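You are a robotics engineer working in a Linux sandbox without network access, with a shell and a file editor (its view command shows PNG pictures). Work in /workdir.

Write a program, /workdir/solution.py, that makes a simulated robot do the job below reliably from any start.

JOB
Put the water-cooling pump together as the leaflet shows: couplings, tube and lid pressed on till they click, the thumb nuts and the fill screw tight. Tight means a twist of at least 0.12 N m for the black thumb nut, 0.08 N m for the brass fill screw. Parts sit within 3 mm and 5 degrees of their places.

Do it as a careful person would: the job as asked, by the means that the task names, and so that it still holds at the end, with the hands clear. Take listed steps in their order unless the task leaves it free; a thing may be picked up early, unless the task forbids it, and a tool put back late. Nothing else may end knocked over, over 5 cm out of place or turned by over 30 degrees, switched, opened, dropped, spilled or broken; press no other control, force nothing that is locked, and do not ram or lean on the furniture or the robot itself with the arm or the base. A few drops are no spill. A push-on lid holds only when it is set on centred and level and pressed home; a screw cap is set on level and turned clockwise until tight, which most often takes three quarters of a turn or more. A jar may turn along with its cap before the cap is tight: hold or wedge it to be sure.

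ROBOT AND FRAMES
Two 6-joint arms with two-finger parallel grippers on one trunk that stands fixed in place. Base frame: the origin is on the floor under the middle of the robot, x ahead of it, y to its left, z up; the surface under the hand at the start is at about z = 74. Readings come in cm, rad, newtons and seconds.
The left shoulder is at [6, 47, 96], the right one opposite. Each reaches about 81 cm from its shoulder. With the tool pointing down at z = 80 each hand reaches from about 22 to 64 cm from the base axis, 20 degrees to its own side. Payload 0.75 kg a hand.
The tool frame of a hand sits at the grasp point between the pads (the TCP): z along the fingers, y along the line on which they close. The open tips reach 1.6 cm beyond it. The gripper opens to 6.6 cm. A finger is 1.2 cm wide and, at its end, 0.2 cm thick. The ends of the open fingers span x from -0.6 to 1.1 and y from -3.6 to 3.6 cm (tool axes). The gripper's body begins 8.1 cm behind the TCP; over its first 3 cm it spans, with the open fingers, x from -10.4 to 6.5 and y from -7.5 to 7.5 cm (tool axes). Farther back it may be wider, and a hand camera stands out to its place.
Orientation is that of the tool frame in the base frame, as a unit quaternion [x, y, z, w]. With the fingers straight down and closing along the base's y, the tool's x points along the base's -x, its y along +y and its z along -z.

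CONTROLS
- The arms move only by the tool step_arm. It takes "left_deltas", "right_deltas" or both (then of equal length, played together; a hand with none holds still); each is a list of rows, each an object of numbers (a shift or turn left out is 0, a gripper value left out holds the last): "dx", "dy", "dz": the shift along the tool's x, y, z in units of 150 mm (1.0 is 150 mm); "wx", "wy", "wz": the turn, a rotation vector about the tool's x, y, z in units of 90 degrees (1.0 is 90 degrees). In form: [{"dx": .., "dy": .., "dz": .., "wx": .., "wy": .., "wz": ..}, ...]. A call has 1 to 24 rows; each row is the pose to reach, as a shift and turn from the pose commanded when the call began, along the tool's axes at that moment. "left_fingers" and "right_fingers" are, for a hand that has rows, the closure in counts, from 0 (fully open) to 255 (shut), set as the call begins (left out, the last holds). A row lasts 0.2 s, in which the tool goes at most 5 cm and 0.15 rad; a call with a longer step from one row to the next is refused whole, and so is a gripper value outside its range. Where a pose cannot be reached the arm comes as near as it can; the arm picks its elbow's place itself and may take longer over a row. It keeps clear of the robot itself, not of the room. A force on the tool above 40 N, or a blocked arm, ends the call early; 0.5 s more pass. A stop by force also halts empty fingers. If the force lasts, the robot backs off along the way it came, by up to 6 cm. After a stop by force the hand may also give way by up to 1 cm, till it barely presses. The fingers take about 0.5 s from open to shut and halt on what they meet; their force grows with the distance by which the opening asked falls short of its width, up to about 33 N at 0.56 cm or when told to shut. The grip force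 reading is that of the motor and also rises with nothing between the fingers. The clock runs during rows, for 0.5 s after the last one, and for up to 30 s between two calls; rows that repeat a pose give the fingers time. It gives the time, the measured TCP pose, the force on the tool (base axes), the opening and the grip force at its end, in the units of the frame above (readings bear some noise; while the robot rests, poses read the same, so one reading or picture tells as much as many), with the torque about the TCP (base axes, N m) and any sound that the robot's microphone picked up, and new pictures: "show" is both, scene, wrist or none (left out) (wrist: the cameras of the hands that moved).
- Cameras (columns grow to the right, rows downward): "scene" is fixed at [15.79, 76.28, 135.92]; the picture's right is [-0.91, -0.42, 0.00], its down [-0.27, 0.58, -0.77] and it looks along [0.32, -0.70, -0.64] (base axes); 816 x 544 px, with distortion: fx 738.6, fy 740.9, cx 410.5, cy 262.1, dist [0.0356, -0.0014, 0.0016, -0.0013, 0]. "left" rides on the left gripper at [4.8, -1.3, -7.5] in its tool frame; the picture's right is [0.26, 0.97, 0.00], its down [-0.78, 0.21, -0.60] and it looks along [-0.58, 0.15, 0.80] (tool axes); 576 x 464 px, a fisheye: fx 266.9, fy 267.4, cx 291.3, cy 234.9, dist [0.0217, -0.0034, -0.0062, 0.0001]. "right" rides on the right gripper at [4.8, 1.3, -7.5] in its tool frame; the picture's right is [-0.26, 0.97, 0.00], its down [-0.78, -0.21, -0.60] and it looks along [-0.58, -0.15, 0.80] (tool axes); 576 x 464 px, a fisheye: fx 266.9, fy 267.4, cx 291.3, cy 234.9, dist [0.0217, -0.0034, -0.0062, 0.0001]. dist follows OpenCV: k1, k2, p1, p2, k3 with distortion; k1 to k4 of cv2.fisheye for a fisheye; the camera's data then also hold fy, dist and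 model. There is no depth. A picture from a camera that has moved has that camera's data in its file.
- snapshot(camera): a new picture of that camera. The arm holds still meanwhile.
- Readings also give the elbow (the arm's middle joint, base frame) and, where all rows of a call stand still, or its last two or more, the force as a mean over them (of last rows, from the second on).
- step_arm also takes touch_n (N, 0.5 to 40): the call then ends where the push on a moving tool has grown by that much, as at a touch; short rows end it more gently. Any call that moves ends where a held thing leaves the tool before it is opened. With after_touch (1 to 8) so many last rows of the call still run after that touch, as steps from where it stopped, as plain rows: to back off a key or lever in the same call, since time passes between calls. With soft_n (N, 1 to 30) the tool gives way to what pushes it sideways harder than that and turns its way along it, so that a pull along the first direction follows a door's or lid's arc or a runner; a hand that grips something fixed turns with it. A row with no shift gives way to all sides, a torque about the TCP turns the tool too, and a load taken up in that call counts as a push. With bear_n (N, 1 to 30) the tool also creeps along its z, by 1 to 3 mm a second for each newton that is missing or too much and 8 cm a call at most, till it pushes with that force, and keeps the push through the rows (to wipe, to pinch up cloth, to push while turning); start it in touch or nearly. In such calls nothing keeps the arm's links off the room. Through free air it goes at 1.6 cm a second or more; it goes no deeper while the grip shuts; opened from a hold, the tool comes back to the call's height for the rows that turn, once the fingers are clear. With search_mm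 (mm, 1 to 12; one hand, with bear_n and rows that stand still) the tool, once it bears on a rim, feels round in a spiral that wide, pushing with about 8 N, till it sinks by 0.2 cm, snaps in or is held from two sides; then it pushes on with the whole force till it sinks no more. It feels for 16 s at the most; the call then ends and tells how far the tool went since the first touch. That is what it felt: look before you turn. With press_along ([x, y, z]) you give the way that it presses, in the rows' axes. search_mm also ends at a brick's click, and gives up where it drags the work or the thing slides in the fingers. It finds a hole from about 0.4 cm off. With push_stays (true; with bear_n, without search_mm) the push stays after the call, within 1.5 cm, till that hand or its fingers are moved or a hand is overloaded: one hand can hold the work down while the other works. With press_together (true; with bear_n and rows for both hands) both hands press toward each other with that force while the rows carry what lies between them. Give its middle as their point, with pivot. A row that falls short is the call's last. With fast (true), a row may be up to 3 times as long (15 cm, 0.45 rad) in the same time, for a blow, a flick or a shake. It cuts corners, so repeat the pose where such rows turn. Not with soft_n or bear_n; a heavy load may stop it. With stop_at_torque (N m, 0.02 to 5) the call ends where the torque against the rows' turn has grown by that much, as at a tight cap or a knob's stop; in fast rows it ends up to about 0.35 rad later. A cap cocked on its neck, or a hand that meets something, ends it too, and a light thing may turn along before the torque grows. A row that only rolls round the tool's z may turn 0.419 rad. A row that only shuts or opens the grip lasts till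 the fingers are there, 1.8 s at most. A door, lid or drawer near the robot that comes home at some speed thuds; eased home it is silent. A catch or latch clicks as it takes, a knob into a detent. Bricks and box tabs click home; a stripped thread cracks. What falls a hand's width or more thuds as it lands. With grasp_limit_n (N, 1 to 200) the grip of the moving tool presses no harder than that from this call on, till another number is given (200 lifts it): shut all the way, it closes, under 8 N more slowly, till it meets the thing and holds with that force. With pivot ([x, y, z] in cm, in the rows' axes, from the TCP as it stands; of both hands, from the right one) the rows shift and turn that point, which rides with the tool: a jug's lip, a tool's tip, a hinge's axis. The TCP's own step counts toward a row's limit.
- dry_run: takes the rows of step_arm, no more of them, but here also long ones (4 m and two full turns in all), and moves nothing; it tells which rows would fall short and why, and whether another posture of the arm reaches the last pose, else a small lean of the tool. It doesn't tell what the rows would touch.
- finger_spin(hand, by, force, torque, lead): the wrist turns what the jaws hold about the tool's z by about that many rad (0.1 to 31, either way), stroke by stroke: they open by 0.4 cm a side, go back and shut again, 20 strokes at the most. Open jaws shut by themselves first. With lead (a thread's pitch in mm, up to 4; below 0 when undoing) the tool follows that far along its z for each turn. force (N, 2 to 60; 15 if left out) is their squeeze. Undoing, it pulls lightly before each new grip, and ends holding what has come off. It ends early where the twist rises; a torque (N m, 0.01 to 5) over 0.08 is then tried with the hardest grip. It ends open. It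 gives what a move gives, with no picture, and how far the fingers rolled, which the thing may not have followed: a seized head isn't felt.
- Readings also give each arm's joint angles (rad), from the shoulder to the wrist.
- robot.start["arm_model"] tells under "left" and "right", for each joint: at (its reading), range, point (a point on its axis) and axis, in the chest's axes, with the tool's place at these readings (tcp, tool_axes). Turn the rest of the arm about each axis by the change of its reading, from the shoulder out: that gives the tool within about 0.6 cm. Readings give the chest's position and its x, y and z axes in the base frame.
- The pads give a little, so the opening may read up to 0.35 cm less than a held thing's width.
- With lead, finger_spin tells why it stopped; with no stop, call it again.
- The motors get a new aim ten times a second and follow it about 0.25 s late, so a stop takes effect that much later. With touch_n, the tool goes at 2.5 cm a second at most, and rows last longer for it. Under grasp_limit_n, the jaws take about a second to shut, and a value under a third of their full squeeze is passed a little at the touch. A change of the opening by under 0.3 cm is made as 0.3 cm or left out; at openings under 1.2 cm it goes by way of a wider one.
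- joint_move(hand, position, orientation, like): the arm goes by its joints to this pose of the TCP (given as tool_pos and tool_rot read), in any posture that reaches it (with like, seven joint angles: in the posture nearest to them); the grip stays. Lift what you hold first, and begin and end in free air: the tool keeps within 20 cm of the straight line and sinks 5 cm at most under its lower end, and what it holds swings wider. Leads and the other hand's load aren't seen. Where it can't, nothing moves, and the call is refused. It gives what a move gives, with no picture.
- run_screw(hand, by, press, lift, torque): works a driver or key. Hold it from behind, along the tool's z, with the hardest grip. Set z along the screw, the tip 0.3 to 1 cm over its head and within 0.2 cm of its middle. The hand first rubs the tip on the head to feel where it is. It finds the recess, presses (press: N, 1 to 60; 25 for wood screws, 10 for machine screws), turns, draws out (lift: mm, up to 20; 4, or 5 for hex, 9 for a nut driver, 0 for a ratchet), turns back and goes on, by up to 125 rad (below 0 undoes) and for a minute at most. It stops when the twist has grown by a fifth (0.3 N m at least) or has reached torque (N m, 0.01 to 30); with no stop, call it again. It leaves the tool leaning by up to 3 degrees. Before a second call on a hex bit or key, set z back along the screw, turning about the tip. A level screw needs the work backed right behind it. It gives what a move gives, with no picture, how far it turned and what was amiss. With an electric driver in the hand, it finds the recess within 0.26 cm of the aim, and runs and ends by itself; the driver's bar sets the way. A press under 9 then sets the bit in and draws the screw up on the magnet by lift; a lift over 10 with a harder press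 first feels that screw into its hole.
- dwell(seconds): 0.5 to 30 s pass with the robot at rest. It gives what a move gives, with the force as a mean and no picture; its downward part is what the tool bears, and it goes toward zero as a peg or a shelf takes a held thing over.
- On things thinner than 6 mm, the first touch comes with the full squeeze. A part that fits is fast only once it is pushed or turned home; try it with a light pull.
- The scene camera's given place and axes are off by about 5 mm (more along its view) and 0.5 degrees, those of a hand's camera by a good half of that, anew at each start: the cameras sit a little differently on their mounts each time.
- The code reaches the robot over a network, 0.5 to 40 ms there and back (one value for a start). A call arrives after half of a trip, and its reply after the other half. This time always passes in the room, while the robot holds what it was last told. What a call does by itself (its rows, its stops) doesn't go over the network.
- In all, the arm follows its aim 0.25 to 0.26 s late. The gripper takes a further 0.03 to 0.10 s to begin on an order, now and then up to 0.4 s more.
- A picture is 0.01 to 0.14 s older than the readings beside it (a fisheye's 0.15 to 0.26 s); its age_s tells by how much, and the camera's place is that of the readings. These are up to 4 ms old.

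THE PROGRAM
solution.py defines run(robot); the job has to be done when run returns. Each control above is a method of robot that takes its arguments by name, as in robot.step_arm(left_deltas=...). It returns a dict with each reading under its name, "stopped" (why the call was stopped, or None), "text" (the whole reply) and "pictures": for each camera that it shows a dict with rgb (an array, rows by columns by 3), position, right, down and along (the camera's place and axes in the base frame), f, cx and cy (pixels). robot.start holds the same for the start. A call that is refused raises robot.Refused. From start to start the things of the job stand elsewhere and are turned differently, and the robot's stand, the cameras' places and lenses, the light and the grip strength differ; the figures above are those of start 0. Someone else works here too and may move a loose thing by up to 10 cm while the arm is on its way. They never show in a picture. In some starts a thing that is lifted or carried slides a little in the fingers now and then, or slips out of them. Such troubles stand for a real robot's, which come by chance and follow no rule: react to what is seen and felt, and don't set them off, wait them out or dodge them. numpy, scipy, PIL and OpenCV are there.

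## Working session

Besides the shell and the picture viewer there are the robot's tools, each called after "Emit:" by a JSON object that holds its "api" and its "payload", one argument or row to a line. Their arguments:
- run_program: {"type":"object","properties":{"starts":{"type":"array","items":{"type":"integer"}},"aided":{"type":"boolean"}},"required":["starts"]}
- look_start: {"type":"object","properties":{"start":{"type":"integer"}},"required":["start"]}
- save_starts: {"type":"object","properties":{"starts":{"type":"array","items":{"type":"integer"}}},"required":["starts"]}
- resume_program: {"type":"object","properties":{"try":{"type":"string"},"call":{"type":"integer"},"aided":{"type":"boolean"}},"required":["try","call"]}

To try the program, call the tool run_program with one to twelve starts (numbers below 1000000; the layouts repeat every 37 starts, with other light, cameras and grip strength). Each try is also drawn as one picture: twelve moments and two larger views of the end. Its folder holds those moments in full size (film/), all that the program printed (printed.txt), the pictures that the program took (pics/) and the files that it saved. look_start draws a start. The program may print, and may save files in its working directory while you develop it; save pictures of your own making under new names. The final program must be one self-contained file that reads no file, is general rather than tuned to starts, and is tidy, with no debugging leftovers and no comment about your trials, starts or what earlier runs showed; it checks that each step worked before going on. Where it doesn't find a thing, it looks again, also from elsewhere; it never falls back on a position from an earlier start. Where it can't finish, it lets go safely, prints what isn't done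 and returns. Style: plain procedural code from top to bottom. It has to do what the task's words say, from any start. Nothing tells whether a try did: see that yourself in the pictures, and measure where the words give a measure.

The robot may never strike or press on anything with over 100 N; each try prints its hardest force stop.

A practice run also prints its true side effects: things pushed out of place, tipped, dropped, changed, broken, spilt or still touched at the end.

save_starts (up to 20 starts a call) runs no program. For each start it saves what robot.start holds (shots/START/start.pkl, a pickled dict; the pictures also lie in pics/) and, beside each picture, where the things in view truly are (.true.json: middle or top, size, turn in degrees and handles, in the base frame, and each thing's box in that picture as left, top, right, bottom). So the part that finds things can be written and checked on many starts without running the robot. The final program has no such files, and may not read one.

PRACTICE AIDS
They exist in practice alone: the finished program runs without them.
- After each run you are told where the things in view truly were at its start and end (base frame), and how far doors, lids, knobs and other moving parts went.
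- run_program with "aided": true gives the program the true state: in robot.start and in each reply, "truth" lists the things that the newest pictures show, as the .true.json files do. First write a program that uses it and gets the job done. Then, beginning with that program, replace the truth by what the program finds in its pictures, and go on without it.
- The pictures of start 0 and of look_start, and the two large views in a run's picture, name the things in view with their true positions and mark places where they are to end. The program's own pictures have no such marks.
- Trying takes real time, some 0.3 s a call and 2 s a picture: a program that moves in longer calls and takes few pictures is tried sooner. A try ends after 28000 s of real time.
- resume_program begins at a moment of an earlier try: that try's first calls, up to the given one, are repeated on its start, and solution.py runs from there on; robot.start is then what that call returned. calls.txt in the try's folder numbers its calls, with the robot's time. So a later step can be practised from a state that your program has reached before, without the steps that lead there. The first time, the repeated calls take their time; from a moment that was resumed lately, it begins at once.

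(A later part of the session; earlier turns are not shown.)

```bash
cd /workdir; cat src/c_vision.py src/d_arm.py
```

```text
# ---------------------------------------------------------------- pictures

OPPONENT = np.array([[0.33, 0.34, 0.33], [1.2, -1.2, 0.0], [-0.6, -0.6, 1.2]], np.float32)


def prepare(shot):
    """A camera's reply with its pose and the colour gradients that the model fits use."""
    pic = {key: shot[key] for key in ("rgb", "f", "fy", "cx", "cy", "dist", "model")}
    axes = np.array([shot["right"], shot["down"], shot["along"]]).T
    pic["T"] = frame(shot["position"], Rotation.from_matrix(axes).as_matrix())
    smooth = cv2.GaussianBlur(shot["rgb"].astype(np.float32), (0, 0), 0.8)
    colour = smooth @ OPPONENT.T
    colour[..., 1:] = cv2.GaussianBlur(colour[..., 1:], (0, 0), 0.7)
    pic["colour"] = colour
    pic["dx"] = cv2.Sobel(colour, cv2.CV_32F, 1, 0, scale=1 / 8)
    pic["dy"] = cv2.Sobel(colour, cv2.CV_32F, 0, 1, scale=1 / 8)
    lit = cv2.GaussianBlur(smooth.max(2), (0, 0), 2) > 9
    rows, cols = np.indices(lit.shape)
    if pic["model"] == "fisheye":
        radius = np.hypot(cols - pic["cx"], rows - pic["cy"])
        lit = radius < np.percentile(radius[lit], 99.5) - 6
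    else:
        lit[:] = True
    lit[:3] = lit[-3:] = lit[:, :3] = lit[:, -3:] = False
    pic["free"] = lit.astype(np.uint8)
    return pic


def to_pixels(pic, v):
    """Pixels of directions given in the camera's own axes."""
    k = pic["dist"]
    if pic["model"] == "fisheye":
        r = np.hypot(v[..., 0], v[..., 1]) + 1e-9
        t = np.minimum(np.arctan2(r, v[..., 2]), 1.45)
        t2 = t * t
        s = t * (1 + t2 * (k[0] + t2 * (k[1] + t2 * (k[2] + t2 * k[3])))) / r
        x, y = v[..., 0] * s, v[..., 1] * s
    else:
        depth = np.maximum(v[..., 2], 0.5 * np.hypot(v[..., 0], v[..., 1]) + 1e-6)
        a, b = v[..., 0] / depth, v[..., 1] / depth
        r2 = a * a + b * b
        s = 1 + r2 * (k[0] + r2 * (k[1] + r2 * k[4]))
        x = a * s + 2 * k[2] * a * b + k[3] * (r2 + 2 * a * a)
        y = b * s + k[2] * (r2 + 2 * b * b) + 2 * k[3] * a * b
    return np.stack([pic["cx"] + pic["f"] * x, pic["cy"] + pic["fy"] * y], -1)


def project(pic, points):
    return to_pixels(pic, (np.asarray(points, float) - pic["T"][:3, 3]) @ pic["T"][:3, :3])


def rays(pic, pixels):
    """Unit directions, in the base frame, of these pixels."""
    xy = (np.asarray(pixels, float) - [pic["cx"], pic["cy"]]) / [pic["f"], pic["fy"]]
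    r = np.linalg.norm(xy, axis=-1, keepdims=True) + 1e-9
    k, t = pic["dist"], r
    for _ in range(5):
        t2 = t * t
        if pic["model"] == "fisheye":
            t = r / (1 + t2 * (k[0] + t2 * (k[1] + t2 * (k[2] + t2 * k[3]))))
        else:
            t = r / (1 + t2 * (k[0] + t2 * k[1]))
    if pic["model"] != "fisheye":
        t = np.arctan(t)
    return np.concatenate([xy / r * np.sin(t), np.cos(t)], -1) @ pic["T"][:3, :3].T


def on_level(pic, pixels, z):
    d, eye = rays(pic, pixels), pic["T"][:3, 3]
    return eye + d * ((z - eye[2]) / np.minimum(d[..., 2:], -0.02))


def sample(image, pixels, mode=cv2.INTER_LINEAR):
    grid = np.asarray(pixels, np.float32)
    grid = grid.reshape(-1, grid.shape[-2] if grid.ndim > 2 else 1, 2)
    out = cv2.remap(image, grid, None, mode, borderValue=0)
    return out.reshape(np.shape(pixels)[:-1] + image.shape[2:])


def is_free(pic, pixels):
    return sample(pic["free"], pixels, cv2.INTER_NEAREST) > 0


# ---------------------------------------------------------------- models against pictures

def cast(shape, eye, d):
    """Distance, solid and outward normal where rays from eye first meet a shape (own axes)."""
    depth, which, normal = np.full(len(d), np.inf), np.full(len(d), -1), np.zeros((len(d), 3))
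    d = np.where(np.abs(d) < 1e-9, 1e-9, d)
    flat = d[:, 0] ** 2 + d[:, 1] ** 2

    def keep(t, ok, index, normal_of):
        hit = np.flatnonzero(ok & (t < depth) & (t > 0))
        if len(hit):
            depth[hit], which[hit], normal[hit] = t[hit], index, normal_of(hit)

    for i, s in enumerate(shape):
        if "low" in s:
            a, b = (s["low"] - eye) / d, (s["high"] - eye) / d
            near = np.minimum(a, b)
            t, side = near.max(1), near.argmax(1)
            keep(t, t < np.maximum(a, b).min(1), i, lambda h: -np.eye(3)[side[h]] * np.sign(d[h]))
            continue
        o = eye[:2] - s["xy"]
        z0, z1 = s["z"]
        along = d[:, :2] @ o
        for radius, sign in ((s["r"], -1), (s["bore"], 1)):
            if radius and z1 > z0:
                disc = along ** 2 - flat * (o @ o - radius ** 2)
                t = (-along + sign * np.sqrt(np.maximum(disc, 0))) / flat
                z = eye[2] + t * d[:, 2]
                keep(t, (disc > 0) & (z >= z0) & (z <= z1), i,
                     lambda h: np.c_[-sign * (o + t[h, None] * d[h, :2]) / radius, np.zeros(len(h))])
        if eye[2] > z1 or eye[2] < z0:
            up = eye[2] > z1
            t = ((z1 if up else z0) - eye[2]) / d[:, 2]
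            r2 = o @ o + 2 * t * along + t * t * flat
            keep(t, (r2 <= s["r"] ** 2) & (r2 >= s["bore"] ** 2), i, lambda h: Z if up else -Z)
    return depth, which, normal


def outline(shape, eye, step):
    """Points and tangents along every rim, corner and silhouette line of a shape."""
    points, tangents = [], []

    def line(a, b):
        n = int(np.clip(norm(b - a) / step, 2, 40))
        points.append(a + np.outer((np.arange(n) + 0.5) / n, b - a))
        tangents.append(np.tile(unit(b - a), (n, 1)))

    for s in shape:
        if "low" in s:
            ends = np.array([s["low"], s["high"]])
            for axis in range(3):
                for i, j in ((0, 0), (0, 1), (1, 0), (1, 1)):
                    a = ends[0].copy()
                    a[(axis + 1) % 3], a[(axis + 2) % 3] = ends[i, (axis + 1) % 3], ends[j, (axis + 2) % 3]
                    b = a.copy()
                    b[axis] = ends[1, axis]
                    line(a, b)
            continue
        z0, z1 = s["z"]
        for radius in (s["r"], s["bore"]):
            for z in {z0, z1} if radius else ():
                n = int(np.clip(2 * np.pi * radius / step, 10, 90))
                t = np.arange(n) * 2 * np.pi / n
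                c, n_sin = np.cos(t), np.sin(t)
                points.append(np.c_[s["xy"][0] + radius * c, s["xy"][1] + radius * n_sin, np.full(n, z)])
                tangents.append(np.c_[-n_sin, c, np.zeros(n)])
        o = eye[:2] - s["xy"]
        if norm(o) > s["r"] and z1 - z0 > 0.25:
            for sign in (-1, 1):
                xy = s["xy"] + s["r"] * way(heading(o) + sign * np.arccos(s["r"] / norm(o)))[:2]
                line(np.r_[xy, z0], np.r_[xy, z1])
    return np.vstack(points), np.vstack(tangents)


def paint(eye, d, things):
    """Distance, thing, expected colour and glossiness along rays through (shape, pose) things."""
    depth, owner = np.full(len(d), np.inf), np.full(len(d), -1)
    colour, gloss = np.tile(MAT, (len(d), 1)), np.zeros(len(d))
    for k, (shape, T) in enumerate(things):
        t, which, normal = cast(shape, at(inv(T), eye), d @ T[:3, :3])
        hit = np.flatnonzero(t < depth)
        looks = np.array([LOOKS[s["look"]] for s in shape])[which[hit]]
        up = np.clip(normal[hit] @ T[2, :3], 0, 1)[:, None]
        colour[hit] = looks[:, :3] * up + looks[:, 3:6] * (1 - up)
        depth[hit], owner[hit], gloss[hit] = t[hit], k, looks[:, 6]
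    return depth, owner, colour, gloss


def edges(pic, shape, T, others=(), spacing=3.0):
    """The model's edge points that this picture should show, with the colour step across each."""
    if callable(shape):
        return shape(pic, T)
    eye = pic["T"][:3, 3]
    local, tangent = outline(shape, at(inv(T), eye), spacing * norm(T[:3, 3] - eye) / pic["f"])
    points = at(T, local)
    pixels = project(pic, points)
    inside = is_free(pic, pixels)
    total = len(points)
    local, points, pixels, tangent = local[inside], points[inside], pixels[inside], tangent[inside]
    distance = np.linalg.norm(points - eye, axis=1)
    d = unit(points - eye)
    across = unit(np.cross(d, tangent @ T[:3, :3].T)) / pic["f"]
    probes = np.vstack([unit(d + k * across) for k in (0.05, -0.05, 1.2, -1.2)])
    depth, owner, colour, gloss = (v.reshape((4, len(d)) + v.shape[1:])
                                   for v in paint(eye, probes, [(shape, T), *others]))
    seen = ((owner[:2] == 0) & (np.abs(depth[:2] - distance) < 0.03 + 0.012 * distance)).any(0)
    seen &= depth[:2].min(0) > distance - 0.03 - 0.012 * distance
    step = (colour[2] - colour[3]) @ OPPONENT.T
    contrast = np.linalg.norm(step, axis=1)
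    seen &= (contrast > 9) & (np.abs(colour[0] - colour[1]).sum(1) > 8)
    normal = project(pic, eye + d + across) - pixels
    along = project(pic, points + 0.01 * tangent @ T[:3, :3].T) - pixels
    perp = unit(along[:, ::-1] * [1, -1])
    normal = perp * np.sign((perp * normal).sum(1, keepdims=True))
    found = {"local": local, "pixels": pixels, "normal": normal, "step": unit(step),
             "contrast": contrast, "gloss": gloss[2:].max(0)}
    found = {key: v[seen] for key, v in found.items()}
    found["inside"] = inside.sum() / total
    return found


def response(pic, e, pixels):
    """How well the gradient at pixels (edge point by candidate) agrees with each expected step."""
    dx, dy = sample(pic["dx"], pixels), sample(pic["dy"], pixels)
    nx, ny = e["normal"][:, 0, None, None], e["normal"][:, 1, None, None]
    g, sideways = dx * nx + dy * ny, dx * ny - dy * nx
    step, gloss = e["step"][:, None, :], e["gloss"][:, None]
    match = (g * step).sum(2)
    match += gloss * (np.abs(g[..., 0]) * np.maximum(np.abs(step[..., 0]), 0.5) - g[..., 0] * step[..., 0])
    return match - 0.5 * np.linalg.norm(sideways, axis=2)


def agreement(e, match):
    return np.clip(match / (1.0 + 0.035 * e["contrast"][:, None]), 0, 1)


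def slide(pic, shape, T, reach, others=()):
    """The best score of the model within reach pixels of T, and T swung about the camera to it."""
    e = edges(pic, shape, T, others, spacing=4.0)
    if len(e["local"]) < 10:
        return 0.0, T
    e = {key: v[::1 + len(e["local"]) // 160] for key, v in e.items() if key != "inside"}
    ticks = np.arange(-reach, reach + 0.1, 1.5)
    shifts = np.stack(np.meshgrid(ticks, ticks), -1).reshape(-1, 2)
    score = agreement(e, response(pic, e, e["pixels"][:, None] + shifts)).mean(0)
    best = np.argmax(score - 0.03 * (shifts ** 2).sum(1) / reach ** 2)
    middle = e["pixels"].mean(0)
    swing = align(rays(pic, middle), rays(pic, middle + shifts[best]))
    eye, centre = pic["T"][:3, 3], at(T, e["local"].mean(0))
    return float(score[best]), shifted(T, eye + swing @ (centre - eye) - centre)


def measure(pic, e, T, reach):
    """Offsets along each edge point's normal to the edge that the picture shows, with weights."""
    pixels = project(pic, at(T, e["local"]))
    ticks = np.arange(-reach - 0.5, reach + 0.51, 0.5)
    match = response(pic, e, pixels[:, None] + ticks[:, None] * e["normal"][:, None])
    peak = (match[:, 1:-1] >= match[:, :-2]) & (match[:, 1:-1] > match[:, 2:])
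    enough = 2.0 + 0.08 * e["contrast"][:, None]
    rank = np.where(peak, np.tanh(match[:, 1:-1] / enough), -1) * (1 - 0.35 * (ticks[1:-1] / reach) ** 2)
    k, i = np.arange(len(pixels)), rank.argmax(1) + 1
    a, b, c = match[k, i - 1], match[k, i], match[k, i + 1]
    offset = ticks[i] + 0.25 * np.clip((a - c) / np.minimum(a - 2 * b + c, -1e-6), -1, 1)
    weight = agreement(e, b[:, None])[:, 0] ** 2 * peak[k, i - 1]
    return pixels, offset, weight


def fit(pic, shape, T, prior, others=(), reaches=(6, 3, 2)):
    """Pose of a shape from its edges. prior: pose, centre and covariance of shift and turn.

    Returns the pose, a score from 0 to 1, the number of edge points and the pose's covariance.
    """
    T0, centre0, cov = prior
    middle = at(inv(T0), centre0)
    stiffness = np.linalg.inv(cov)
    H = stiffness
    for reach in reaches:
        e = edges(pic, shape, T, others)
        if len(e["local"]) < 10:
            return T, 0.0, 0, cov
        for _ in range(3):
            pixels, offset, weight = measure(pic, e, T, reach)
            points, centre = at(T, e["local"]), at(T, middle)
            slope = np.stack([((project(pic, points + 0.01 * a) - pixels) * e["normal"]).sum(1) / 0.01
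                              for a in (X, Y, Z)], 1)
            J = np.c_[slope, np.cross(points - centre, slope)]
            back = np.r_[centre0 - centre, rotvec(T0[:3, :3] @ T[:3, :3].T)]
            weight *= min(1.0, 60 / (weight.sum() + 1e-6)) / 0.6 ** 2
            twist = np.zeros(6)
            for scale in (0.7 * reach, 0.4 * reach, 0.3 * reach):
                w = weight / (1 + ((offset - J @ twist) / scale) ** 2) ** 2
                H = (J.T * w) @ J + stiffness
                twist = np.linalg.solve(H, (J.T * w) @ offset + stiffness @ back)
            T = twisted(T, twist, centre)
    _, offset, weight = measure(pic, e, T, 2)
    score = float(np.mean(np.sqrt(weight) * np.clip(1.75 - np.abs(offset), 0, 1)))
    return T, score, len(offset), np.linalg.inv(H)


def finger_edges(width):
    """The outline of both finger tips at this opening, as a model in the tool frame."""
    def model(pic, T):
        local, tangent, inner = [], [], []
        for side in (1, -1):
            mirror, out = np.array([1, side, 1]), np.array([0, width / 2, 0])
            for a, b, count, start, end in FINGER_LINES:
                a, b = (np.array(a) + out) * mirror, (np.array(b) + out) * mirror
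                local += list(a + np.outer(np.linspace(start, end, count), b - a))
                tangent += [unit(b - a)] * count
                inner += [(np.array([0, 0.5, -1]) + out) * mirror] * count
        local, n = np.array(local), len(local)
        pixels = project(pic, at(T, local))
        normal = unit((project(pic, at(T, local + 0.01 * np.array(tangent))) - pixels)[:, ::-1] * [1, -1])
        normal *= np.sign(((pixels - project(pic, at(T, inner))) * normal).sum(1, keepdims=True))
        return {"local": local, "pixels": pixels, "normal": normal, "step": np.tile(X, (n, 1)),
                "contrast": np.full(n, 80.0), "gloss": np.zeros(n), "inside": 1.0}
    return model


def hull_mask(pic, points, grow):
    """The pixels covered by the convex body with these corners."""
    points = np.asarray(points, float)
    k = np.linspace(0, 1, 6)[:, None, None, None]
    dense = (points[:, None] * k + points[None] * (1 - k)).reshape(-1, 3)
    mask = np.zeros(pic["free"].shape, np.uint8)
    hull = cv2.convexHull(np.round(project(pic, dense)).astype(np.int32))
    cv2.fillConvexPoly(mask, hull, 1)
    if grow:
        cv2.polylines(mask, [hull], True, 1, 2 * grow)
    return mask > 0


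def hide_fingers(pic, tool, width):
    for side in (1, -1):
        for piece, grow in zip(FINGER_BODIES, (3, 6, 6)):
            corners = (np.array(piece) + [0, width / 2, 0]) * [1, side, 1]
            pic["free"][hull_mask(pic, at(tool, corners), grow)] = 0
    pic["free"][385:] = 0


# ---------------------------------------------------------------- arm models

HANDS = ("left", "right")
JOINTS = [0, 1, 3, 4, 5, 6]
ARM = {}


def other(hand):
    return HANDS[1 - HANDS.index(hand)]


def spin(angle):
    c, s = np.cos(angle), np.sin(angle)
    return np.array([[c, -s, 0], [s, c, 0], [0, 0, 1]])


def nod(angle):
    c, s = np.cos(angle), np.sin(angle)
    return np.array([[c, 0, s], [0, 1, 0], [-s, 0, c]])


def pointing(yaw, pitch=0.0):
    """Fingers down with the camera looking along yaw; pitch lifts the fingertips that way."""
    return spin(yaw) @ nod(np.pi - pitch)


def read_arm_model(start, hand):
    model = start["arm_model"][hand]
    points = np.array(model["point"])[JOINTS] + start["chest position"]
    upper, sign = points[2] - points[1], np.sign(model["axis"][0][2])
    signs = np.array([sign, 1, 1, sign, 1, sign])
    ARM[hand] = {
        "shoulder": points[1], "signs": signs, "range": np.sort(np.array(model["range"])[JOINTS] * signs[:, None]),
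        "links": (norm(upper), norm(points[4] - points[2]),
                  norm(np.array(model["tcp"]) + start["chest position"] - points[4])),
        "crank": angle_between(upper, Z) * np.sign(upper @ way(sign * model["at"][0])) - model["at"][1],
        "zero": np.zeros(6), "held": None, "closure": 0}


def forward(hand, q):
    arm = ARM[hand]
    base = spin(q[0])
    forearm = base @ nod(q[1] + q[2])
    R = forearm @ spin(q[3]) @ nod(q[4]) @ spin(q[5])
    upper = base @ nod(q[1] + arm["crank"])[:, 2]
    return frame(arm["shoulder"] + np.array([upper, forearm[:, 2], R[:, 2]]).T @ arm["links"], R)


def backward(hand, T):
    """Joint angles for a tool pose, elbow up and wrist bent down; stretched where it is too far."""
    arm = ARM[hand]
    a, b, c = arm["links"]
    wrist = T[:3, 3] - c * T[:3, 2] - arm["shoulder"]
    span = norm(wrist)
    bend = np.arccos(np.clip((span ** 2 - a * a - b * b) / (2 * a * b), -1, 1))
    upper = np.arccos(wrist[2] / span) - np.arctan2(b * np.sin(bend), a + b * np.cos(bend))
    R = (spin(heading(wrist)) @ nod(upper + bend)).T @ T[:3, :3]
    return np.array([heading(wrist), upper - arm["crank"], bend + arm["crank"], np.arctan2(R[1, 2], R[0, 2]),
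                     np.arccos(np.clip(R[2, 2], -1, 1)), np.arctan2(R[2, 1], -R[2, 0])])


def jacobian(hand, q):
    T = forward(hand, q)
    return np.array([gap(T, forward(hand, q + 1e-4 * e)) / 1e-4 for e in np.eye(6)]).T


def joints_for(hand, T, margin=0.03):
    """The motor angles that truly put the tool at T, or None where that is out of reach."""
    true = backward(hand, T)
    q = true - ARM[hand]["zero"]
    low, high = ARM[hand]["range"].T
    within = (q > low + margin).all() and (q < high - margin).all()
    return q if within and 0.4 < q[2] < 2.7 and true[2] > 0.25 and q[4] > 0.15 and abs(q[3]) < 2 else None


def tool(hand):
    """Where the tool truly is, by the last reading."""
    return forward(hand, ARM[hand]["q"] + ARM[hand]["zero"])


def radial(hand, p):
    return heading(p - ARM[hand]["shoulder"])


def stretch(hand, p):
    return norm((p - ARM[hand]["shoulder"])[:2])


def adjust(sightings, poses, hands):
    """Finds the motors' zero errors, the cameras' mounts and the poses of things on the table.

    A sighting is (hand, motor angles, key of the thing, its pose in the camera's frame, information).
    """
    keys = sorted({s[2] for s in sightings})
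    start = {h: 12 * i for i, h in enumerate(hands)}
    start.update({k: 12 * len(hands) + 3 * i for i, k in enumerate(keys)})
    x = np.zeros(12 * len(hands) + 3 * len(keys))
    spread = np.r_[[0.03, 0.012, 0.012, 0.04, 0.04, 0.04, 0.025, 0.02, 0.035, 0.004, 0.004, 0.004] * len(hands),
                   [5, 5, 0.5] * len(keys)]
    for h in hands:
        x[start[h]:start[h] + 6] = ARM[h]["zero"]

    def mount(h, v):
        return twisted(ARM[h]["seen mount"], v, np.zeros(3))

    def thing(k, v):
        return twisted(poses[k], np.r_[v[:2], 0, 0, 0, v[2]], poses[k][:3, 3])

    def miss(s, v):
        camera = forward(s[0], s[1] + v[:6]) @ mount(s[0], v[6:12])
        return gap(s[3], inv(camera) @ thing(s[2], v[12:]))

    for robust in (30, 10, 4, 3, 3):
        H, g = np.diag(spread ** -2.0), -x / spread ** 2
        for s in sightings:
            index = np.r_[start[s[0]] + np.arange(12), start[s[2]] + np.arange(3)]
            r = miss(s, x[index])
            J = np.array([miss(s, x[index] + 1e-5 * e) - r for e in np.eye(15)]).T / 1e-5
            W = s[4] / (1 + r @ s[4] @ r / robust ** 2)
            H[np.ix_(index, index)] += J.T @ W @ J
            g[index] -= J.T @ W @ r
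        x += np.linalg.solve(H, g)
    for h in hands:
        ARM[h]["zero"] = x[start[h]:start[h] + 6]
        ARM[h]["mount"] = mount(h, x[start[h] + 6:start[h] + 12])
    return {k: thing(k, x[start[k]:start[k] + 3]) for k in keys}


def sighting(pic, key, T, cov):
    """What a fit tells about a thing's pose, in the frame of the camera."""
    turn = np.kron(np.eye(2), pic["T"][:3, :3].T)
    seen = inv(pic["T"]) @ T
    wobble = np.vstack([np.cross(np.eye(3), seen[:3, 3]).T, np.eye(3)]) * 0.002
    cov = turn @ cov @ turn.T + wobble @ wobble.T + np.diag([0.03, 0.03, 0.03, 0.002, 0.002, 0.002]) ** 2
    return pic["hand"], pic["q"], key, seen, np.linalg.inv(cov)
```

```bash
cd /workdir; cat src/e_move.py src/f_see.py src/i_job.py
```

```text
# ---------------------------------------------------------------- moving the arms

STATE = {}


class Mishap(Exception):
    """A step did not go as planned."""


def read(reply):
    for hand in HANDS:
        if hand + "_tool_pos" in reply:
            arm = ARM[hand]
            turn = Rotation.from_quat(reply[hand + "_tool_rot"]).as_matrix()
            arm["q"] = backward(hand, frame(reply[hand + "_tool_pos"], turn))
            arm["width"] = reply[hand + "_gripper_width"]
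            arm["force"] = np.array(reply[hand + "_wrist_force"])


def call(control, **args):
    reply = getattr(STATE["robot"], control)(**args)
    read(reply)
    return reply


def row(base, T):
    d = inv(base) @ T
    values = np.r_[d[:3, 3] / 15, rotvec(d[:3, :3]) / (90 * DEG)]
    return dict(zip(("dx", "dy", "dz", "wx", "wy", "wz"), map(float, values)))


def play(hand, aims, **options):
    """Sends a list of motor aims as rows. Returns the last reply."""
    arm, last, poses = ARM[hand], forward(hand, ARM[hand]["aim"]), []
    for aim in aims:
        T = forward(hand, aim)
        step = gap(last, T)
        parts = int(max(norm(step[:3]) / 4.5, norm(step[3:]) / 0.14)) + 1
        poses += [twisted(last, step * (k + 1) / parts, last[:3, 3]) for k in range(parts)]
        last = T
    show = options.pop("show", "none")
    for first in range(0, len(poses), 24):
        base, chunk = forward(hand, arm["aim"]), poses[first:first + 24]
        reply = call("step_arm", **{hand + "_deltas": [row(base, T) for T in chunk]},
                     show=show if first + 24 >= len(poses) else "none", **options)
        arm["aim"] = backward(hand, chunk[-1])
        short = re.search(r"short by ([\d.]+) cm", reply["text"])
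        if short and float(short[1]) < 1.5 and not reply["stopped"]:
            arm["aim"] = arm["q"] - SAG
        elif short or reply["stopped"]:
            arm["aim"] = arm["q"].copy()
            if "left the tool" in reply["text"]:
                THINGS.pop(arm["held"], None)
                arm["held"] = None
            if "stop_at_torque" in options and "torque" in (reply["stopped"] or ""):
                break
            raise Mishap(reply["stopped"] or "a pose is out of reach")
    return reply


def between(hand, A, B, share, arc):
    """A pose on the way from A to B: on the straight line, or on the arc that the joints make."""
    T = forward(hand, (1 - share) * backward(hand, A) + share * backward(hand, B))
    return T if arc else frame((1 - share) * A[:3, 3] + share * B[:3, 3], T[:3, :3])


def move(hand, T, pace=3.0, free=True, arc=False, **options):
    """Takes the tool to T, aiming each joint beyond its goal by what friction holds back."""
    arm, start = ARM[hand], tool(hand)
    turn = np.abs(backward(hand, T) - backward(hand, start)).max()
    length = max(norm(gap(start, T)[:3]) / pace, turn / (0.05 * pace), 0.1)
    times = np.linspace(0, 1, int(np.ceil(length * 1.4 + 0.8)) + 1)[1:]
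    settled, side, aims = arm["q"].copy(), np.zeros(6), []
    for s in 0.6 * np.sin(times * np.pi / 2) + 0.4 * times * (2 - times):
        q = backward(hand, between(hand, start, T, s, arc)) - arm["zero"]
        moves = np.abs(q - settled) > SLACK
        side, settled = np.where(moves, np.sign(q - settled), side), np.where(moves, q, settled)
        aims.append(q - SAG + side * FRICTION)
    reply = play(hand, aims + [aims[-1], q - SAG if free else aims[-1]], **options)
    if free:
        arm["aim"] += np.clip(arm["q"] - q, -0.02, 0.02) * np.where(side, 0.5, 0.2)
    return reply


def pressing(hand, T, force):
    """The motor aims with which the tool, stopped at T, pushes straight down with this force."""
    q = backward(hand, T)
    extra = -force * jacobian(hand, q)[2] / STIFFNESS
    return q - ARM[hand]["zero"] - SAG + extra + np.sign(extra) * FRICTION * [0, 1, 1, 0, 0, 0]

# ---------------------------------------------------------------- the things on the table

TABLE = 74.0
THINGS = {}
MOUNTED = {}
SIGHTINGS = []


def kind(name):
    return name.rstrip("0123456789 ")


def raised(shape, offset):
    return [{**s, "low": s["low"] + offset, "high": s["high"] + offset} if "low" in s else
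            {**s, "xy": s["xy"] + offset[:2], "z": (s["z"][0] + offset[2], s["z"][1] + offset[2])} for s in shape]


def shape_of(name):
    """A thing's solids; the body's include every part that is mounted on it."""
    parts = MOUNTED.items() if name == "body" else ()
    return SHAPES[kind(name)] + [s for part, seat in parts for s in raised(SHAPES[kind(part)], seat)]


def bounds(shape):
    """Middle and radius of a ball around a shape."""
    low = np.min([s["low"] if "low" in s else np.r_[s["xy"] - s["r"], s["z"][0]] for s in shape], 0)
    high = np.max([s["high"] if "low" in s else np.r_[s["xy"] + s["r"], s["z"][1]] for s in shape], 0)
    return (low + high) / 2, norm(high - low) / 2


def middle(name, T=None):
    return at(THINGS[name] if T is None else T, bounds(shape_of(name))[0])


def around(T, centre, sideways, height, tilt, turn):
    return T, centre, np.diag([sideways, sideways, height, tilt, tilt, turn]) ** 2


def neighbours(pic, name, T):
    """The other things that overlap this one in the picture."""
    eye, near = pic["T"][:3, 3], []

    def cone(thing, pose):
        ray = middle(thing, pose) - eye
        return ray, np.arcsin(min(1.0, bounds(shape_of(thing))[1] / norm(ray)))

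    ray, size = cone(name, T)
    for thing, pose in THINGS.items():
        other_ray, other_size = cone(thing, pose)
        if thing != name and angle_between(ray, other_ray) < size + other_size:
            near.append((shape_of(thing), pose))
    return near


def look(hand):
    """A picture from the hand's camera, placed by the calibrated arm, with the fingers blanked."""
    arm = ARM[hand]
    pic = prepare(call("snapshot", camera=hand)["pictures"][hand])
    pic.update(hand=hand, q=arm["q"], T=tool(hand) @ arm["mount"])
    hide_fingers(pic, tool(hand), arm["width"])
    if arm["held"]:
        THINGS[arm["held"]] = tool(hand) @ arm["grip"]
    return pic


def in_view(hand, T, points):
    """Which points the hand's camera would see, past the open fingers, with the tool at T."""
    camera = {**ARM[hand]["camera"], "T": T @ ARM[hand]["mount"]}
    return is_free(camera, project(camera, points))


def find_mount(hand, shot):
    """Where the camera sits on the hand, from the open fingertips in its picture."""
    pic, T, model = prepare(shot), forward(hand, ARM[hand]["q"]), finger_edges(ARM[hand]["width"])
    prior = around(T, pic["T"][:3, 3], 0.25, 0.25, 0.005, 0.005)
    T, score, _, _ = fit(pic, model, slide(pic, model, T, 20)[1], prior, reaches=(8, 4, 2))
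    hide_fingers(pic, T, ARM[hand]["width"])
    pic["free"] = cv2.erode(pic["free"], np.ones((21, 21), np.uint8))
    ARM[hand]["camera"] = {key: pic[key] for key in ("f", "fy", "cx", "cy", "dist", "model", "free")}
    return score, inv(T) @ pic["T"]


def refit(pic, name, T, spread, reach=0):
    """Pose, score, edge count and covariance of a thing that is about at T."""
    shape, near = shape_of(name), neighbours(pic, name, T)
    prior = around(T, middle(name, T), *spread)
    if reach:
        T = slide(pic, shape, T, reach, near)[1]
    return fit(pic, shape, T, prior, near)

# ---------------------------------------------------------------- mounting

def check_pump(pic, reach):
    """Updates the pump's pose from a picture. False if it isn't where it was."""
    B = THINGS["body"]
    T, score, count, _ = refit(pic, "body", B, (0.4, 0.04, 0.003, 0.03), reach)
    note("pump", score, count, gap(B, T))
    if score > 0.55 and count > 30:
        THINGS["body"] = T
    return score > 0.55 and count > 30


def offset(hand, name):
    """How far the held part is from its seat, in the pump's axes."""
    return at(inv(THINGS["body"]), (tool(hand) @ ARM[hand]["grip"])[:3, 3]) - SEATS[name]


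def line_up(name, hand, height, tolerance, tries=3):
    """Brings the held part to this height over its seat, centred by what the camera shows."""
    arm = ARM[hand]
    poses = seat_poses(name, hand, arm["grip"], scenery(name))
    pose = next((p["pose"] for p in poses[:8] if arm_gets_there(hand, holding(hand, p["pose"]))), None)
    if pose is None:
        raise Mishap("the hand can't reach the seat of the %s" % name)
    local = inv(THINGS["body"]) @ pose

    def over(up):
        return shifted(holding(hand, THINGS["body"] @ local), up * Z)

    travel(hand, over(HOVER[kind(name)] + 1.2))
    pic = look(hand)
    check_grip(hand, pic)
    if not check_pump(pic, 12):
        THINGS.pop("body")
        raise Mishap("the pump is not where it was")
    for _ in range(tries):
        settle(hand, over(height), 0.8 * tolerance)
        pic = look(hand)
        check_grip(hand, pic, 0.4)
        check_pump(pic, 0)
        note("lined", offset(hand, name))
        if norm(offset(hand, name)[:2]) < tolerance:
            break
    show(pic, name, "body")


def sink(hand, depth, pace=0.5):
    return move(hand, shifted(tool(hand), -depth * Z), pace)
```

```bash
cd /workdir; cat src/g_plan.py
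```

```text
# ---------------------------------------------------------------- room for the hands

OBSTACLES = {}
# The trunk's front and top (x, z), and the balls on the hand (centre, radius) that the robot keeps off it.
TRUNK = np.array([16.7, 83.7])
HAND_BALLS = np.array([(x, side * y, z, r) for side in (1, -1) for x, y, z, r in (
    (0, 3.3, -1.6, 2.8), (0, 3.4, -5, 4), (0, 3.6, -9, 4.8), (-2, 1.1, -14, 6.3), (0, 0, -20, 6))])


def distance(shape, p):
    """Distance of points (in the shape's axes) from a shape; below zero inside it."""
    best = np.full(len(p), np.inf)
    for s in shape:
        if "low" in s:
            d = np.maximum(s["low"] - p, p - s["high"])
        else:
            r = np.linalg.norm(p[:, :2] - s["xy"], axis=1)
            d = np.c_[np.maximum(r - s["r"], s["bore"] - r if s["bore"] else -9),
                      np.maximum(s["z"][0] - p[:, 2], p[:, 2] - s["z"][1])]
        best = np.minimum(best, np.linalg.norm(np.maximum(d, 0), axis=1) + np.minimum(d.max(1), 0))
    return best


@functools.lru_cache(None)
def hand_points(width):
    """Points on the gripper in the tool frame; the fourth column is the room that each needs."""
    points = []
    for back in (0, 0.7, 1.5, 2.5, 3.6, 5, 6.5, 8):
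        for x in np.linspace(-0.13 - min(0.354 * back, 2.3), 0.835 + min(0.3 * back, 2), 3):
            for y in (max(0, min(0.15 * back - 0.3, 0.6)), min(0.23 + 0.41 * back, 3)):
                points += [(x, side * (width / 2 + y), 1.6 - back, 0.15 + 0.05 * back) for side in (1, -1)]
    for z in (-8.1, -11.1, -15):
        points += [(x, y, z, 1.0) for x in (-3.4, -1, 1, 3.4) for y in np.linspace(-7.5, 7.5, 8)]
        points += [(x, y, z, 1.0) for x in (-10.4, -8, -5.7, 5, 6.5) for y in (-3, 0, 3)]
    points += [(x, y, -6.8, 0.8) for x in (3.5, 6) for y in (-2, 0, 2)]
    points += [(0, 0, z, 6.0) for z in (-18, -22, -26)]
    return np.array(points)


@functools.lru_cache(None)
def thing_points(name):
    points = outline(SHAPES[kind(name)], 50 * X, 0.4 if kind(name) not in OBLONG else 1.0)[0]
    return np.c_[points, np.full(len(points), 0.2)]


def scenery(without=None):
    """Everything that stands in the way, as shape, inverse pose, middle and radius."""
    items = [(shape_of(name), T) for name, T in THINGS.items() if name != without] + list(OBSTACLES.values())
    return [(shape, inv(T), at(T, centre), radius) for shape, T in items for centre, radius in [bounds(shape)]]


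def room(world, T, points, limit=2.0):
    """The least gap, up to a limit, between the scenery and points that ride on pose T."""
    p, need = at(T, points[:, :3]), points[:, 3]
    for shape, back, centre, radius in world:
        near = np.linalg.norm(p - centre, axis=1) < radius + need + limit
        if near.any():
            limit = min(limit, (distance(shape, at(back, p[near])) - need[near]).min())
    return limit


def above_table(T, points):
    return (at(T, points[:, :3])[:, 2] - np.maximum(points[:, 3] - 0.2, 0)).min() - TABLE


def from_trunk(T):
    beyond = np.maximum(at(T, HAND_BALLS[:, :3])[:, ::2] - TRUNK, 0)
    return (np.hypot(*beyond.T) - HAND_BALLS[:, 3]).min()


def strain(hand, T, width, world, lift=2.5):
    """How awkward a pose of the hand is; infinite where it can't go there and lift off again."""
    q, points = joints_for(hand, T), hand_points(width)
    if q is None or joints_for(hand, shifted(T, lift * Z)) is None:
        return np.inf
    trunk = from_trunk(forward(hand, q)) if T[0, 3] < 40 else 9
    if above_table(T, points) < 0.03 or trunk < 0.1:
        return np.inf
    free = room(world, T, points)
    if free < 0:
        return np.inf
    return (1 / (free + 0.25) + 4 * max(0, 0.65 - q[2]) + 0.1 * abs(q[5]) + 0.3 * abs(q[3])
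            + 3 * max(0, q[4] - 1.9) + 2 * max(0, 0.4 - q[4]) + 1.5 * max(0, 1.8 - trunk))


def arm_gets_there(hand, T):
    """Asks the robot whether it would meet its own body at this pose."""
    arm = ARM[hand]
    over, goal = (backward(hand, shifted(T, d)) - arm["zero"] for d in (8 * Z, -0.2 * X - 0.2 * Z))
    base, path = forward(hand, arm["aim"]), list(np.linspace(arm["aim"], over, 21)[1:]) + [goal]
    text = STATE["robot"].dry_run(**{hand + "_deltas": [row(base, forward(hand, q)) for q in path]})["text"]
    return not re.search(r"\b%d\b.*\(row.*robot's body" % len(path), text)


# ---------------------------------------------------------------- planning

# The grip point on the part, its place on the pads (tool x and z), the opening before, the squeeze.
GRIPS = {
    "body": ((0, 0, 3.0), 0.35, 0.5, 6.6, 200),
    "impeller": ((0, 0, 2.05), 0.35, 1.3, 5.2, 10),
    "ring": ((0, 0, 0.2), 0.3, 1.48, 1.3, 8),
    "top": ((-0.2, 0, 1.1), 0.25, 1.0, 6.6, 30),
    "nut": ((0, 0, 0.8), 0.15, 1.05, 3.0, 20),
    "coupling": ((0, 0, 1.55), 0.35, 1.15, 3.0, 25),
    "strainer": ((0, 0, 4.4), 0.35, 1.05, 3.2, 8),
    "tube": ((0, 0, 5.8), 0.35, 0.4, 6.2, 25),
    "lid": ((0, 0, 1.6), 0.35, 1.0, 6.4, 25),
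    "screw": ((0, 0, 1.55), 0.15, 1.1, 3.6, 20),
}
SEATS = {"impeller": (*WELL, 2.78), "ring": (*WELL, 4.05), "top": (0, 0, 4.05),
         **{"nut %d" % (i + 1): (*xy, 6.24) for i, xy in enumerate(STUDS)},
         **{"coupling %d" % (i + 1): (*xy, 5.42) for i, xy in enumerate(PORTS)},
         "strainer": (*WELL, 6.2), "tube": (*WELL, 6.24), "lid": (*WELL, 14.37), "screw": (*WELL, 15.76)}
# How far over its seat a part must hover to be clear of the pump.
HOVER = {"impeller": 2.2, "ring": 1.3, "top": 3.3, "nut": 1.1, "coupling": 1.3, "strainer": 1.6, "tube": 6.2,
         "lid": 1.4, "screw": 1.3}
RING_WALL = 2.25
OBLONG = ("body", "top")
THREADED = ("nut", "screw")
WIDTHS = {"body": 5.6, "impeller": 3.43, "ring": 0.4, "top": 5.6, "nut": 1.55, "coupling": 1.76, "strainer": 1.58,
          "tube": 4.55, "lid": 4.89, "screw": 2.13}
YAWS = np.arange(24) * 15 * DEG


def stance(T):
    """1 for upright, 0 for lying, -1 for upside down."""
    return int(T[2, 2] > 0.7) - int(T[2, 2] < -0.7)


def pump():
    """Where the pump is, or where it is about to be moved."""
    return STATE.get("pump goal", THINGS["body"])


def by_cost(options):
    return sorted(options, key=lambda option: option["cost"])


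def grasps(name, P, pitches, world, hands=HANDS, skews=(0,)):
    """The ways to take a thing that rests at P, the best first."""
    part = kind(name)
    point, x, z, width, _ = GRIPS[part]
    points, yaws = [point], [(yaw, 0) for yaw in YAWS]
    if part in OBLONG or not stance(P):
        axis = heading(P[:3, 0 if part in OBLONG else 2])
        yaws = [(axis + (end + skew) * DEG, skew) for end in (0, 180) for skew in skews]
    if part == "body" or len(skews) > 1:
        points += {"body": [(x, 0, 3.0) for x in (-5, -3, 3, 5)], "top": [(-3, 0, 1.1), (3, 0, 1.1)],
                   "tube": [(0, 0, 3.0), (0, 0, 7.5)]}.get(part, [])
    found = []
    for hand, pitch, (yaw, skew), point in itertools.product(hands, pitches, yaws, points):
        R, centre = pointing(yaw, pitch * DEG), at(P, point)
        centre[2] = max(centre[2], TABLE + 1.68 - z, TABLE + 0.8 * bool(pitch))
        for y in (RING_WALL, -RING_WALL) if name == "ring" else (0,):
            T = frame(centre - R @ [0.35 if pitch else x, y, z], R)
            opening = min(6.6, width + abs(skew) / 30)
            cost = strain(hand, T, opening, world) + abs(pitch) / 30 + abs(skew) / 15 + 0.3 * (point != points[0])
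            if cost < np.inf:
                found.append({"cost": cost, "hand": hand, "tool": T, "pitch": pitch, "skew": skew,
                              "point": point, "opening": opening, "place": None})
    return by_cost(found)


def squared(name, grip, point):
    """The pose in the tool frame that a thing takes when the pads close on it."""
    y = at(grip, point)[1]
    if name == "ring":
        return shifted(grip, (np.sign(y) * (RING_WALL - 0.02) - y) * Y)
    for axis in (2, 0) if kind(name) in OBLONG else (2,):
        turn = rotvec(align(grip[:3, axis], unit(grip[:3, axis] * [1, 0, 1])))
        grip = twisted(grip, np.r_[0, 0, 0, turn], at(grip, point))
    return shifted(grip, -y * Y)


def seat_hands(name, B, far=59.0):
    """The hands that can hold a part upright over its seat."""
    seat, (point, _, z, _, _) = at(B, SEATS[name]), GRIPS[kind(name)]
    wrist = seat[2] + point[2] + z + HOVER[kind(name)] + 1.5 + ARM["left"]["links"][2] - ARM["left"]["shoulder"][2]
    return [hand for hand in HANDS if 24 < stretch(hand, seat) < np.sqrt(far ** 2 - wrist ** 2) and seat[0] > 25]


def seat_poses(name, hand, grip, world):
    """The poses of a part on its seat in which this hand can hold it, the best first."""
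    B, part, found = pump(), kind(name), []
    seat = at(B, SEATS[name])
    for turn in (0,) if part == "top" else YAWS:
        P = frame(seat, B[:3, :3] @ spin(turn))
        T = P @ inv(grip)
        cost = strain(hand, shifted(T, (1.3 if part == "ring" else 0.2) * Z), GRIPS[part][3], world, HOVER[part] + 1.3)
        if cost < np.inf:
            cost += 0.5 * unit(B[:2, 3] - seat[:2]) @ T[:2, 0]
            found.append({"cost": cost + 0.3 * joints_for(hand, T, 0)[5] * (part in THREADED), "pose": P})
    return by_cost(found)


def mounting_plans(name, P, world, seated):
    """The grasps that take an upright part straight to its seat. The dict seated remembers the seat's costs."""
    plans = []
    pitches, hands = ((0, 20, 35), HANDS) if name == "top" else ((0,), seat_hands(name, pump()))
    for grasp in grasps(name, P, pitches, world, hands) if stance(P) == 1 else ():
        grip = inv(grasp["tool"]) @ P
        key = (grasp["hand"], round(grip[1, 3]), grasp["pitch"], name == "top" and grip[0, 0] > 0)
        if key not in seated:
            seated[key] = seat_poses(name, grasp["hand"], grip, scenery(name))
        if seated[key]:
            plans.append({**grasp, "cost": grasp["cost"] + seated[key][0]["cost"]})
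    return by_cost(plans)


def resting(name, R, spot):
    """The pose of a thing that rests on the table with its middle over a spot."""
    P = frame((0, 0, 0), R)
    low = at(P, thing_points(name)[:, :3])[:, 2].min()
    return frame(np.r_[(spot - middle(name, P))[:2], TABLE - low], R)


def on_mat(points):
    """How far these points are inside the mat's border."""
    return np.min([points[..., :2] @ normal - offset for normal, offset in STATE["mat"]], 0)


def spots():
    grid = np.array([(x, y, TABLE) for x in range(25, 60, 2) for y in range(-44, 46, 2)], float)
    return grid[on_mat(grid) > 4]


def tipping_grasps(name, P, world):
    """The grasps after which a quarter turn of the wrist brings the part nearer to upright."""
    found = grasps(name, P, (48, 52, 56, -34, -38, -42), world)
    return [g for g in found if stance(P) or g["tool"][:2, 2] @ P[:2, 2] < 0]


def progress(name, P, world, seated):
    """3: ready to be mounted, 2: upright, 1: can be stood up, 0: none of these."""
    if stance(P) == 1:
        return 3 if mounting_plans(name, P, world, seated) else 2
    return int(stance(P) == 0 and bool(tipping_grasps(name, P, world)))


def placing(name, grasp, turn, spot, wanted, world, seated):
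    """The grasp with a pose on this spot that gets the part as far as wanted, or None."""
    hand, pitch, tried = grasp["hand"], grasp["pitch"], 0
    grip = squared(name, inv(grasp["tool"]) @ THINGS[name], grasp["point"])
    for yaw in radial(hand, spot) + np.array([0, 30, -30, 60, -60, 90, -90, 120, -120, 150, -150, 180]) * DEG:
        R = pointing(yaw, (pitch - turn * np.sign(pitch)) * DEG)
        if joints_for(hand, frame(spot + 2 * Z, R)) is None:
            continue
        R = R @ grip[:3, :3]
        P = resting(name, align(R[:, 2], Z) @ R if R[2, 2] > 0.7 else R, spot)
        points = thing_points(name)
        if (strain(hand, P @ inv(grip), GRIPS[kind(name)][3], world) < 3.5 and room(world, P, points) > 1.2
                and on_mat(at(P, points[:, :3])).min() > 1):
            if progress(name, P, world, seated) >= wanted:
                return {**grasp, "place": P}
            tried += 1
            if stance(P) == 1 and name != "top" or tried > 5:
                return None


def relay_plans(name, keep_off=()):
    """Ways to put a part down elsewhere, nearer to being mounted where that can be."""
    P, world, others = THINGS[name], scenery(), scenery(name) + list(keep_off)
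    level = grasps(name, P, (0, 20, 35, 48, 56, -20), world)
    if not level and (name == "top" or not stance(P)):
        level = grasps(name, P, (0, 20, 35, 48, 56, 62, -20, -35), world, HANDS, (0, 15, -15, 30, -30, 42, -42))
    tipping = [] if stance(P) == 1 else tipping_grasps(name, P, world)
    stages = {1: [(level, 0, 3), (level, 0, 2)], 0: [(tipping, 90, 3), (tipping, 90, 2), (level, 0, 1), (level, 0, 0)],
              -1: [(tipping, 90, 1), (level, 0, 0)]}[stance(P)]
    places, seated = spots(), {}
    free = np.min([distance(shape, at(back, places + height * Z)) for shape, back, _, _ in others for height in (0.3, 2)], 0)
    free = np.minimum(free - WIDTHS[kind(name)] / 2, 8)
    away = np.linalg.norm(places - middle(name), axis=1)
    for options, turn, wanted in stages:
        picks = list({(g["hand"], g["pitch"]): g for g in options[::-1]}.values())
        takers = (seat_hands(name, pump()) if wanted > 1 else ()) or HANDS
        awkward = np.array([min(abs(stretch(hand, s) - 44) for hand in takers) for s in places])
        cost = 6 / np.maximum(free, 0.1) + 0.06 * awkward + 0.02 * away
        usable = (free > 1.5) & (awkward < (13.5 if wanted == 3 else 30)) & (away > (0 if turn else 6))
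        tries = by_cost({"cost": cost[i] + g["cost"], "spot": places[i], "grasp": g} for i in np.flatnonzero(usable)
                        for g in picks if stretch(g["hand"], places[i]) < 60 + 0.3 * max(0, g["pitch"] - turn * np.sign(g["pitch"])))
        plans = (placing(name, t["grasp"], turn, t["spot"], wanted, others, seated) for t in tries[:500])
        yield from itertools.islice(filter(None, plans), 3)


def in_the_way(name):
    """A loose part without which this one could be grasped, or None."""
    for thing in sorted(THINGS, key=lambda t: norm(middle(t) - middle(name)))[1:5]:
        if thing in SEATS and thing != "ring" and grasps(name, THINGS[name], (0, 20, 35, 48, 56, -20), scenery(thing)):
            return thing


def needs_relay(name, B):
    P = THINGS[name]
    return stance(P) != 1 or all(stretch(hand, P[:3, 3]) > 58.5 for hand in seat_hands(name, B))


def pump_cost(B):
    """About how much work the rest of the job takes with the pump at B."""
    cost = 0.0
    for name in SEATS:
        if name not in MOUNTED:
            hands = seat_hands(name, B, 57.8)
            if not hands:
                return np.inf
            cost += 0.015 * max(0, min(stretch(hand, at(B, SEATS[name])) for hand in hands) - 48)
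            if name in THINGS:
                cost += needs_relay(name, B) * (0.5 if name not in ("ring", "top") else 2)
    return cost


def slide_path(B, P):
    twist = gap(B, P)
    count = int(norm(twist[:3]) / 1.5 + abs(twist[5]) / 0.2) + 2
    return [twisted(B, share * twist, B[:3, 3]) for share in np.linspace(0, 1, count)]


def pump_plans(must):
    """Ways to slide the pump to where the job is easier, each with the parts that have to make room."""
    B, plans = THINGS["body"], []
    marks = {name: at(T, thing_points(name)[::2, :3]) for name, T in THINGS.items() if name != "body"}
    for name, (shape, T) in OBSTACLES.items():
        points = at(T, outline(shape, 50 * X, 1.0)[0])
        marks[name] = points[points[:, 2] < TABLE + 8]
    names, first = list(marks), np.cumsum([0] + [len(m) for m in marks.values()])[:-1]
    marks, plate = np.vstack(list(marks.values())), SHAPES["body"][0]["high"]
    fixed = np.array([name not in SEATS or name == "ring" for name in names])
    wanted = np.array([3.0 if name in OBSTACLES or name == "ring" else 1.5 for name in names])

    def gaps(T):
        beyond = np.maximum(np.abs(at(inv(T), marks)[:, :2]) - plate[:2], 0)
        return np.minimum.reduceat(np.hypot(*beyond.T), first)

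    places, now = [], gaps(B)
    for spot, turn in itertools.product(spots(), np.arange(-90, 91, 22.5) * DEG):
        P = frame(np.r_[spot[:2], B[2, 3]], spin(turn) @ B[:3, :3])
        if min(stretch(hand, spot) for hand in HANDS) < 57 and norm(spot - B[:3, 3]) < 30:
            if (gaps(P) > wanted)[fixed].all() and on_mat(at(P, thing_points("body")[:, :3])).min() > 1.5:
                places.append({"cost": pump_cost(P) + 0.05 * norm(spot - B[:3, 3]) + 0.4 * abs(turn), "place": P})
    picks, limit = grasps("body", B, (0, 15, 30, 40, 50), scenery()), 99 if must else pump_cost(B) - 1.5
    walls = [item for item, name in zip(scenery("body"), [n for n in THINGS if n != "body"] + list(OBSTACLES))
             if name not in SEATS]
    for option in by_cost(places):
        if option["cost"] > limit:
            break
        P, path = option["place"], slide_path(B, option["place"])
        along = np.array([gaps(T) for T in path])
        hit = (along.min(0) < np.minimum(1.0, now - 0.1)) | (along[-1] < wanted)
        blockers = [name for name, h in zip(names, hit) if h]
        cost = option["cost"] + 0.15 * np.maximum(0, 4 - along[-1])[~hit].sum()
        if hit[fixed].any() or cost > limit:
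            continue
        cost += sum(0.3 if needs_relay(name, P) else 0.8 for name in blockers) + ("top" in blockers)
        for grasp in picks if cost < limit else ():
            effort = max(strain(grasp["hand"], T @ inv(B) @ grasp["tool"], 6.6, walls) for T in path[::-2])
            if effort < np.inf:
                plans.append({**grasp, "cost": cost + 0.2 * (effort + grasp["cost"]), "place": P, "blockers": blockers})
                limit = min(limit, plans[-1]["cost"])
    return by_cost(plans)
```

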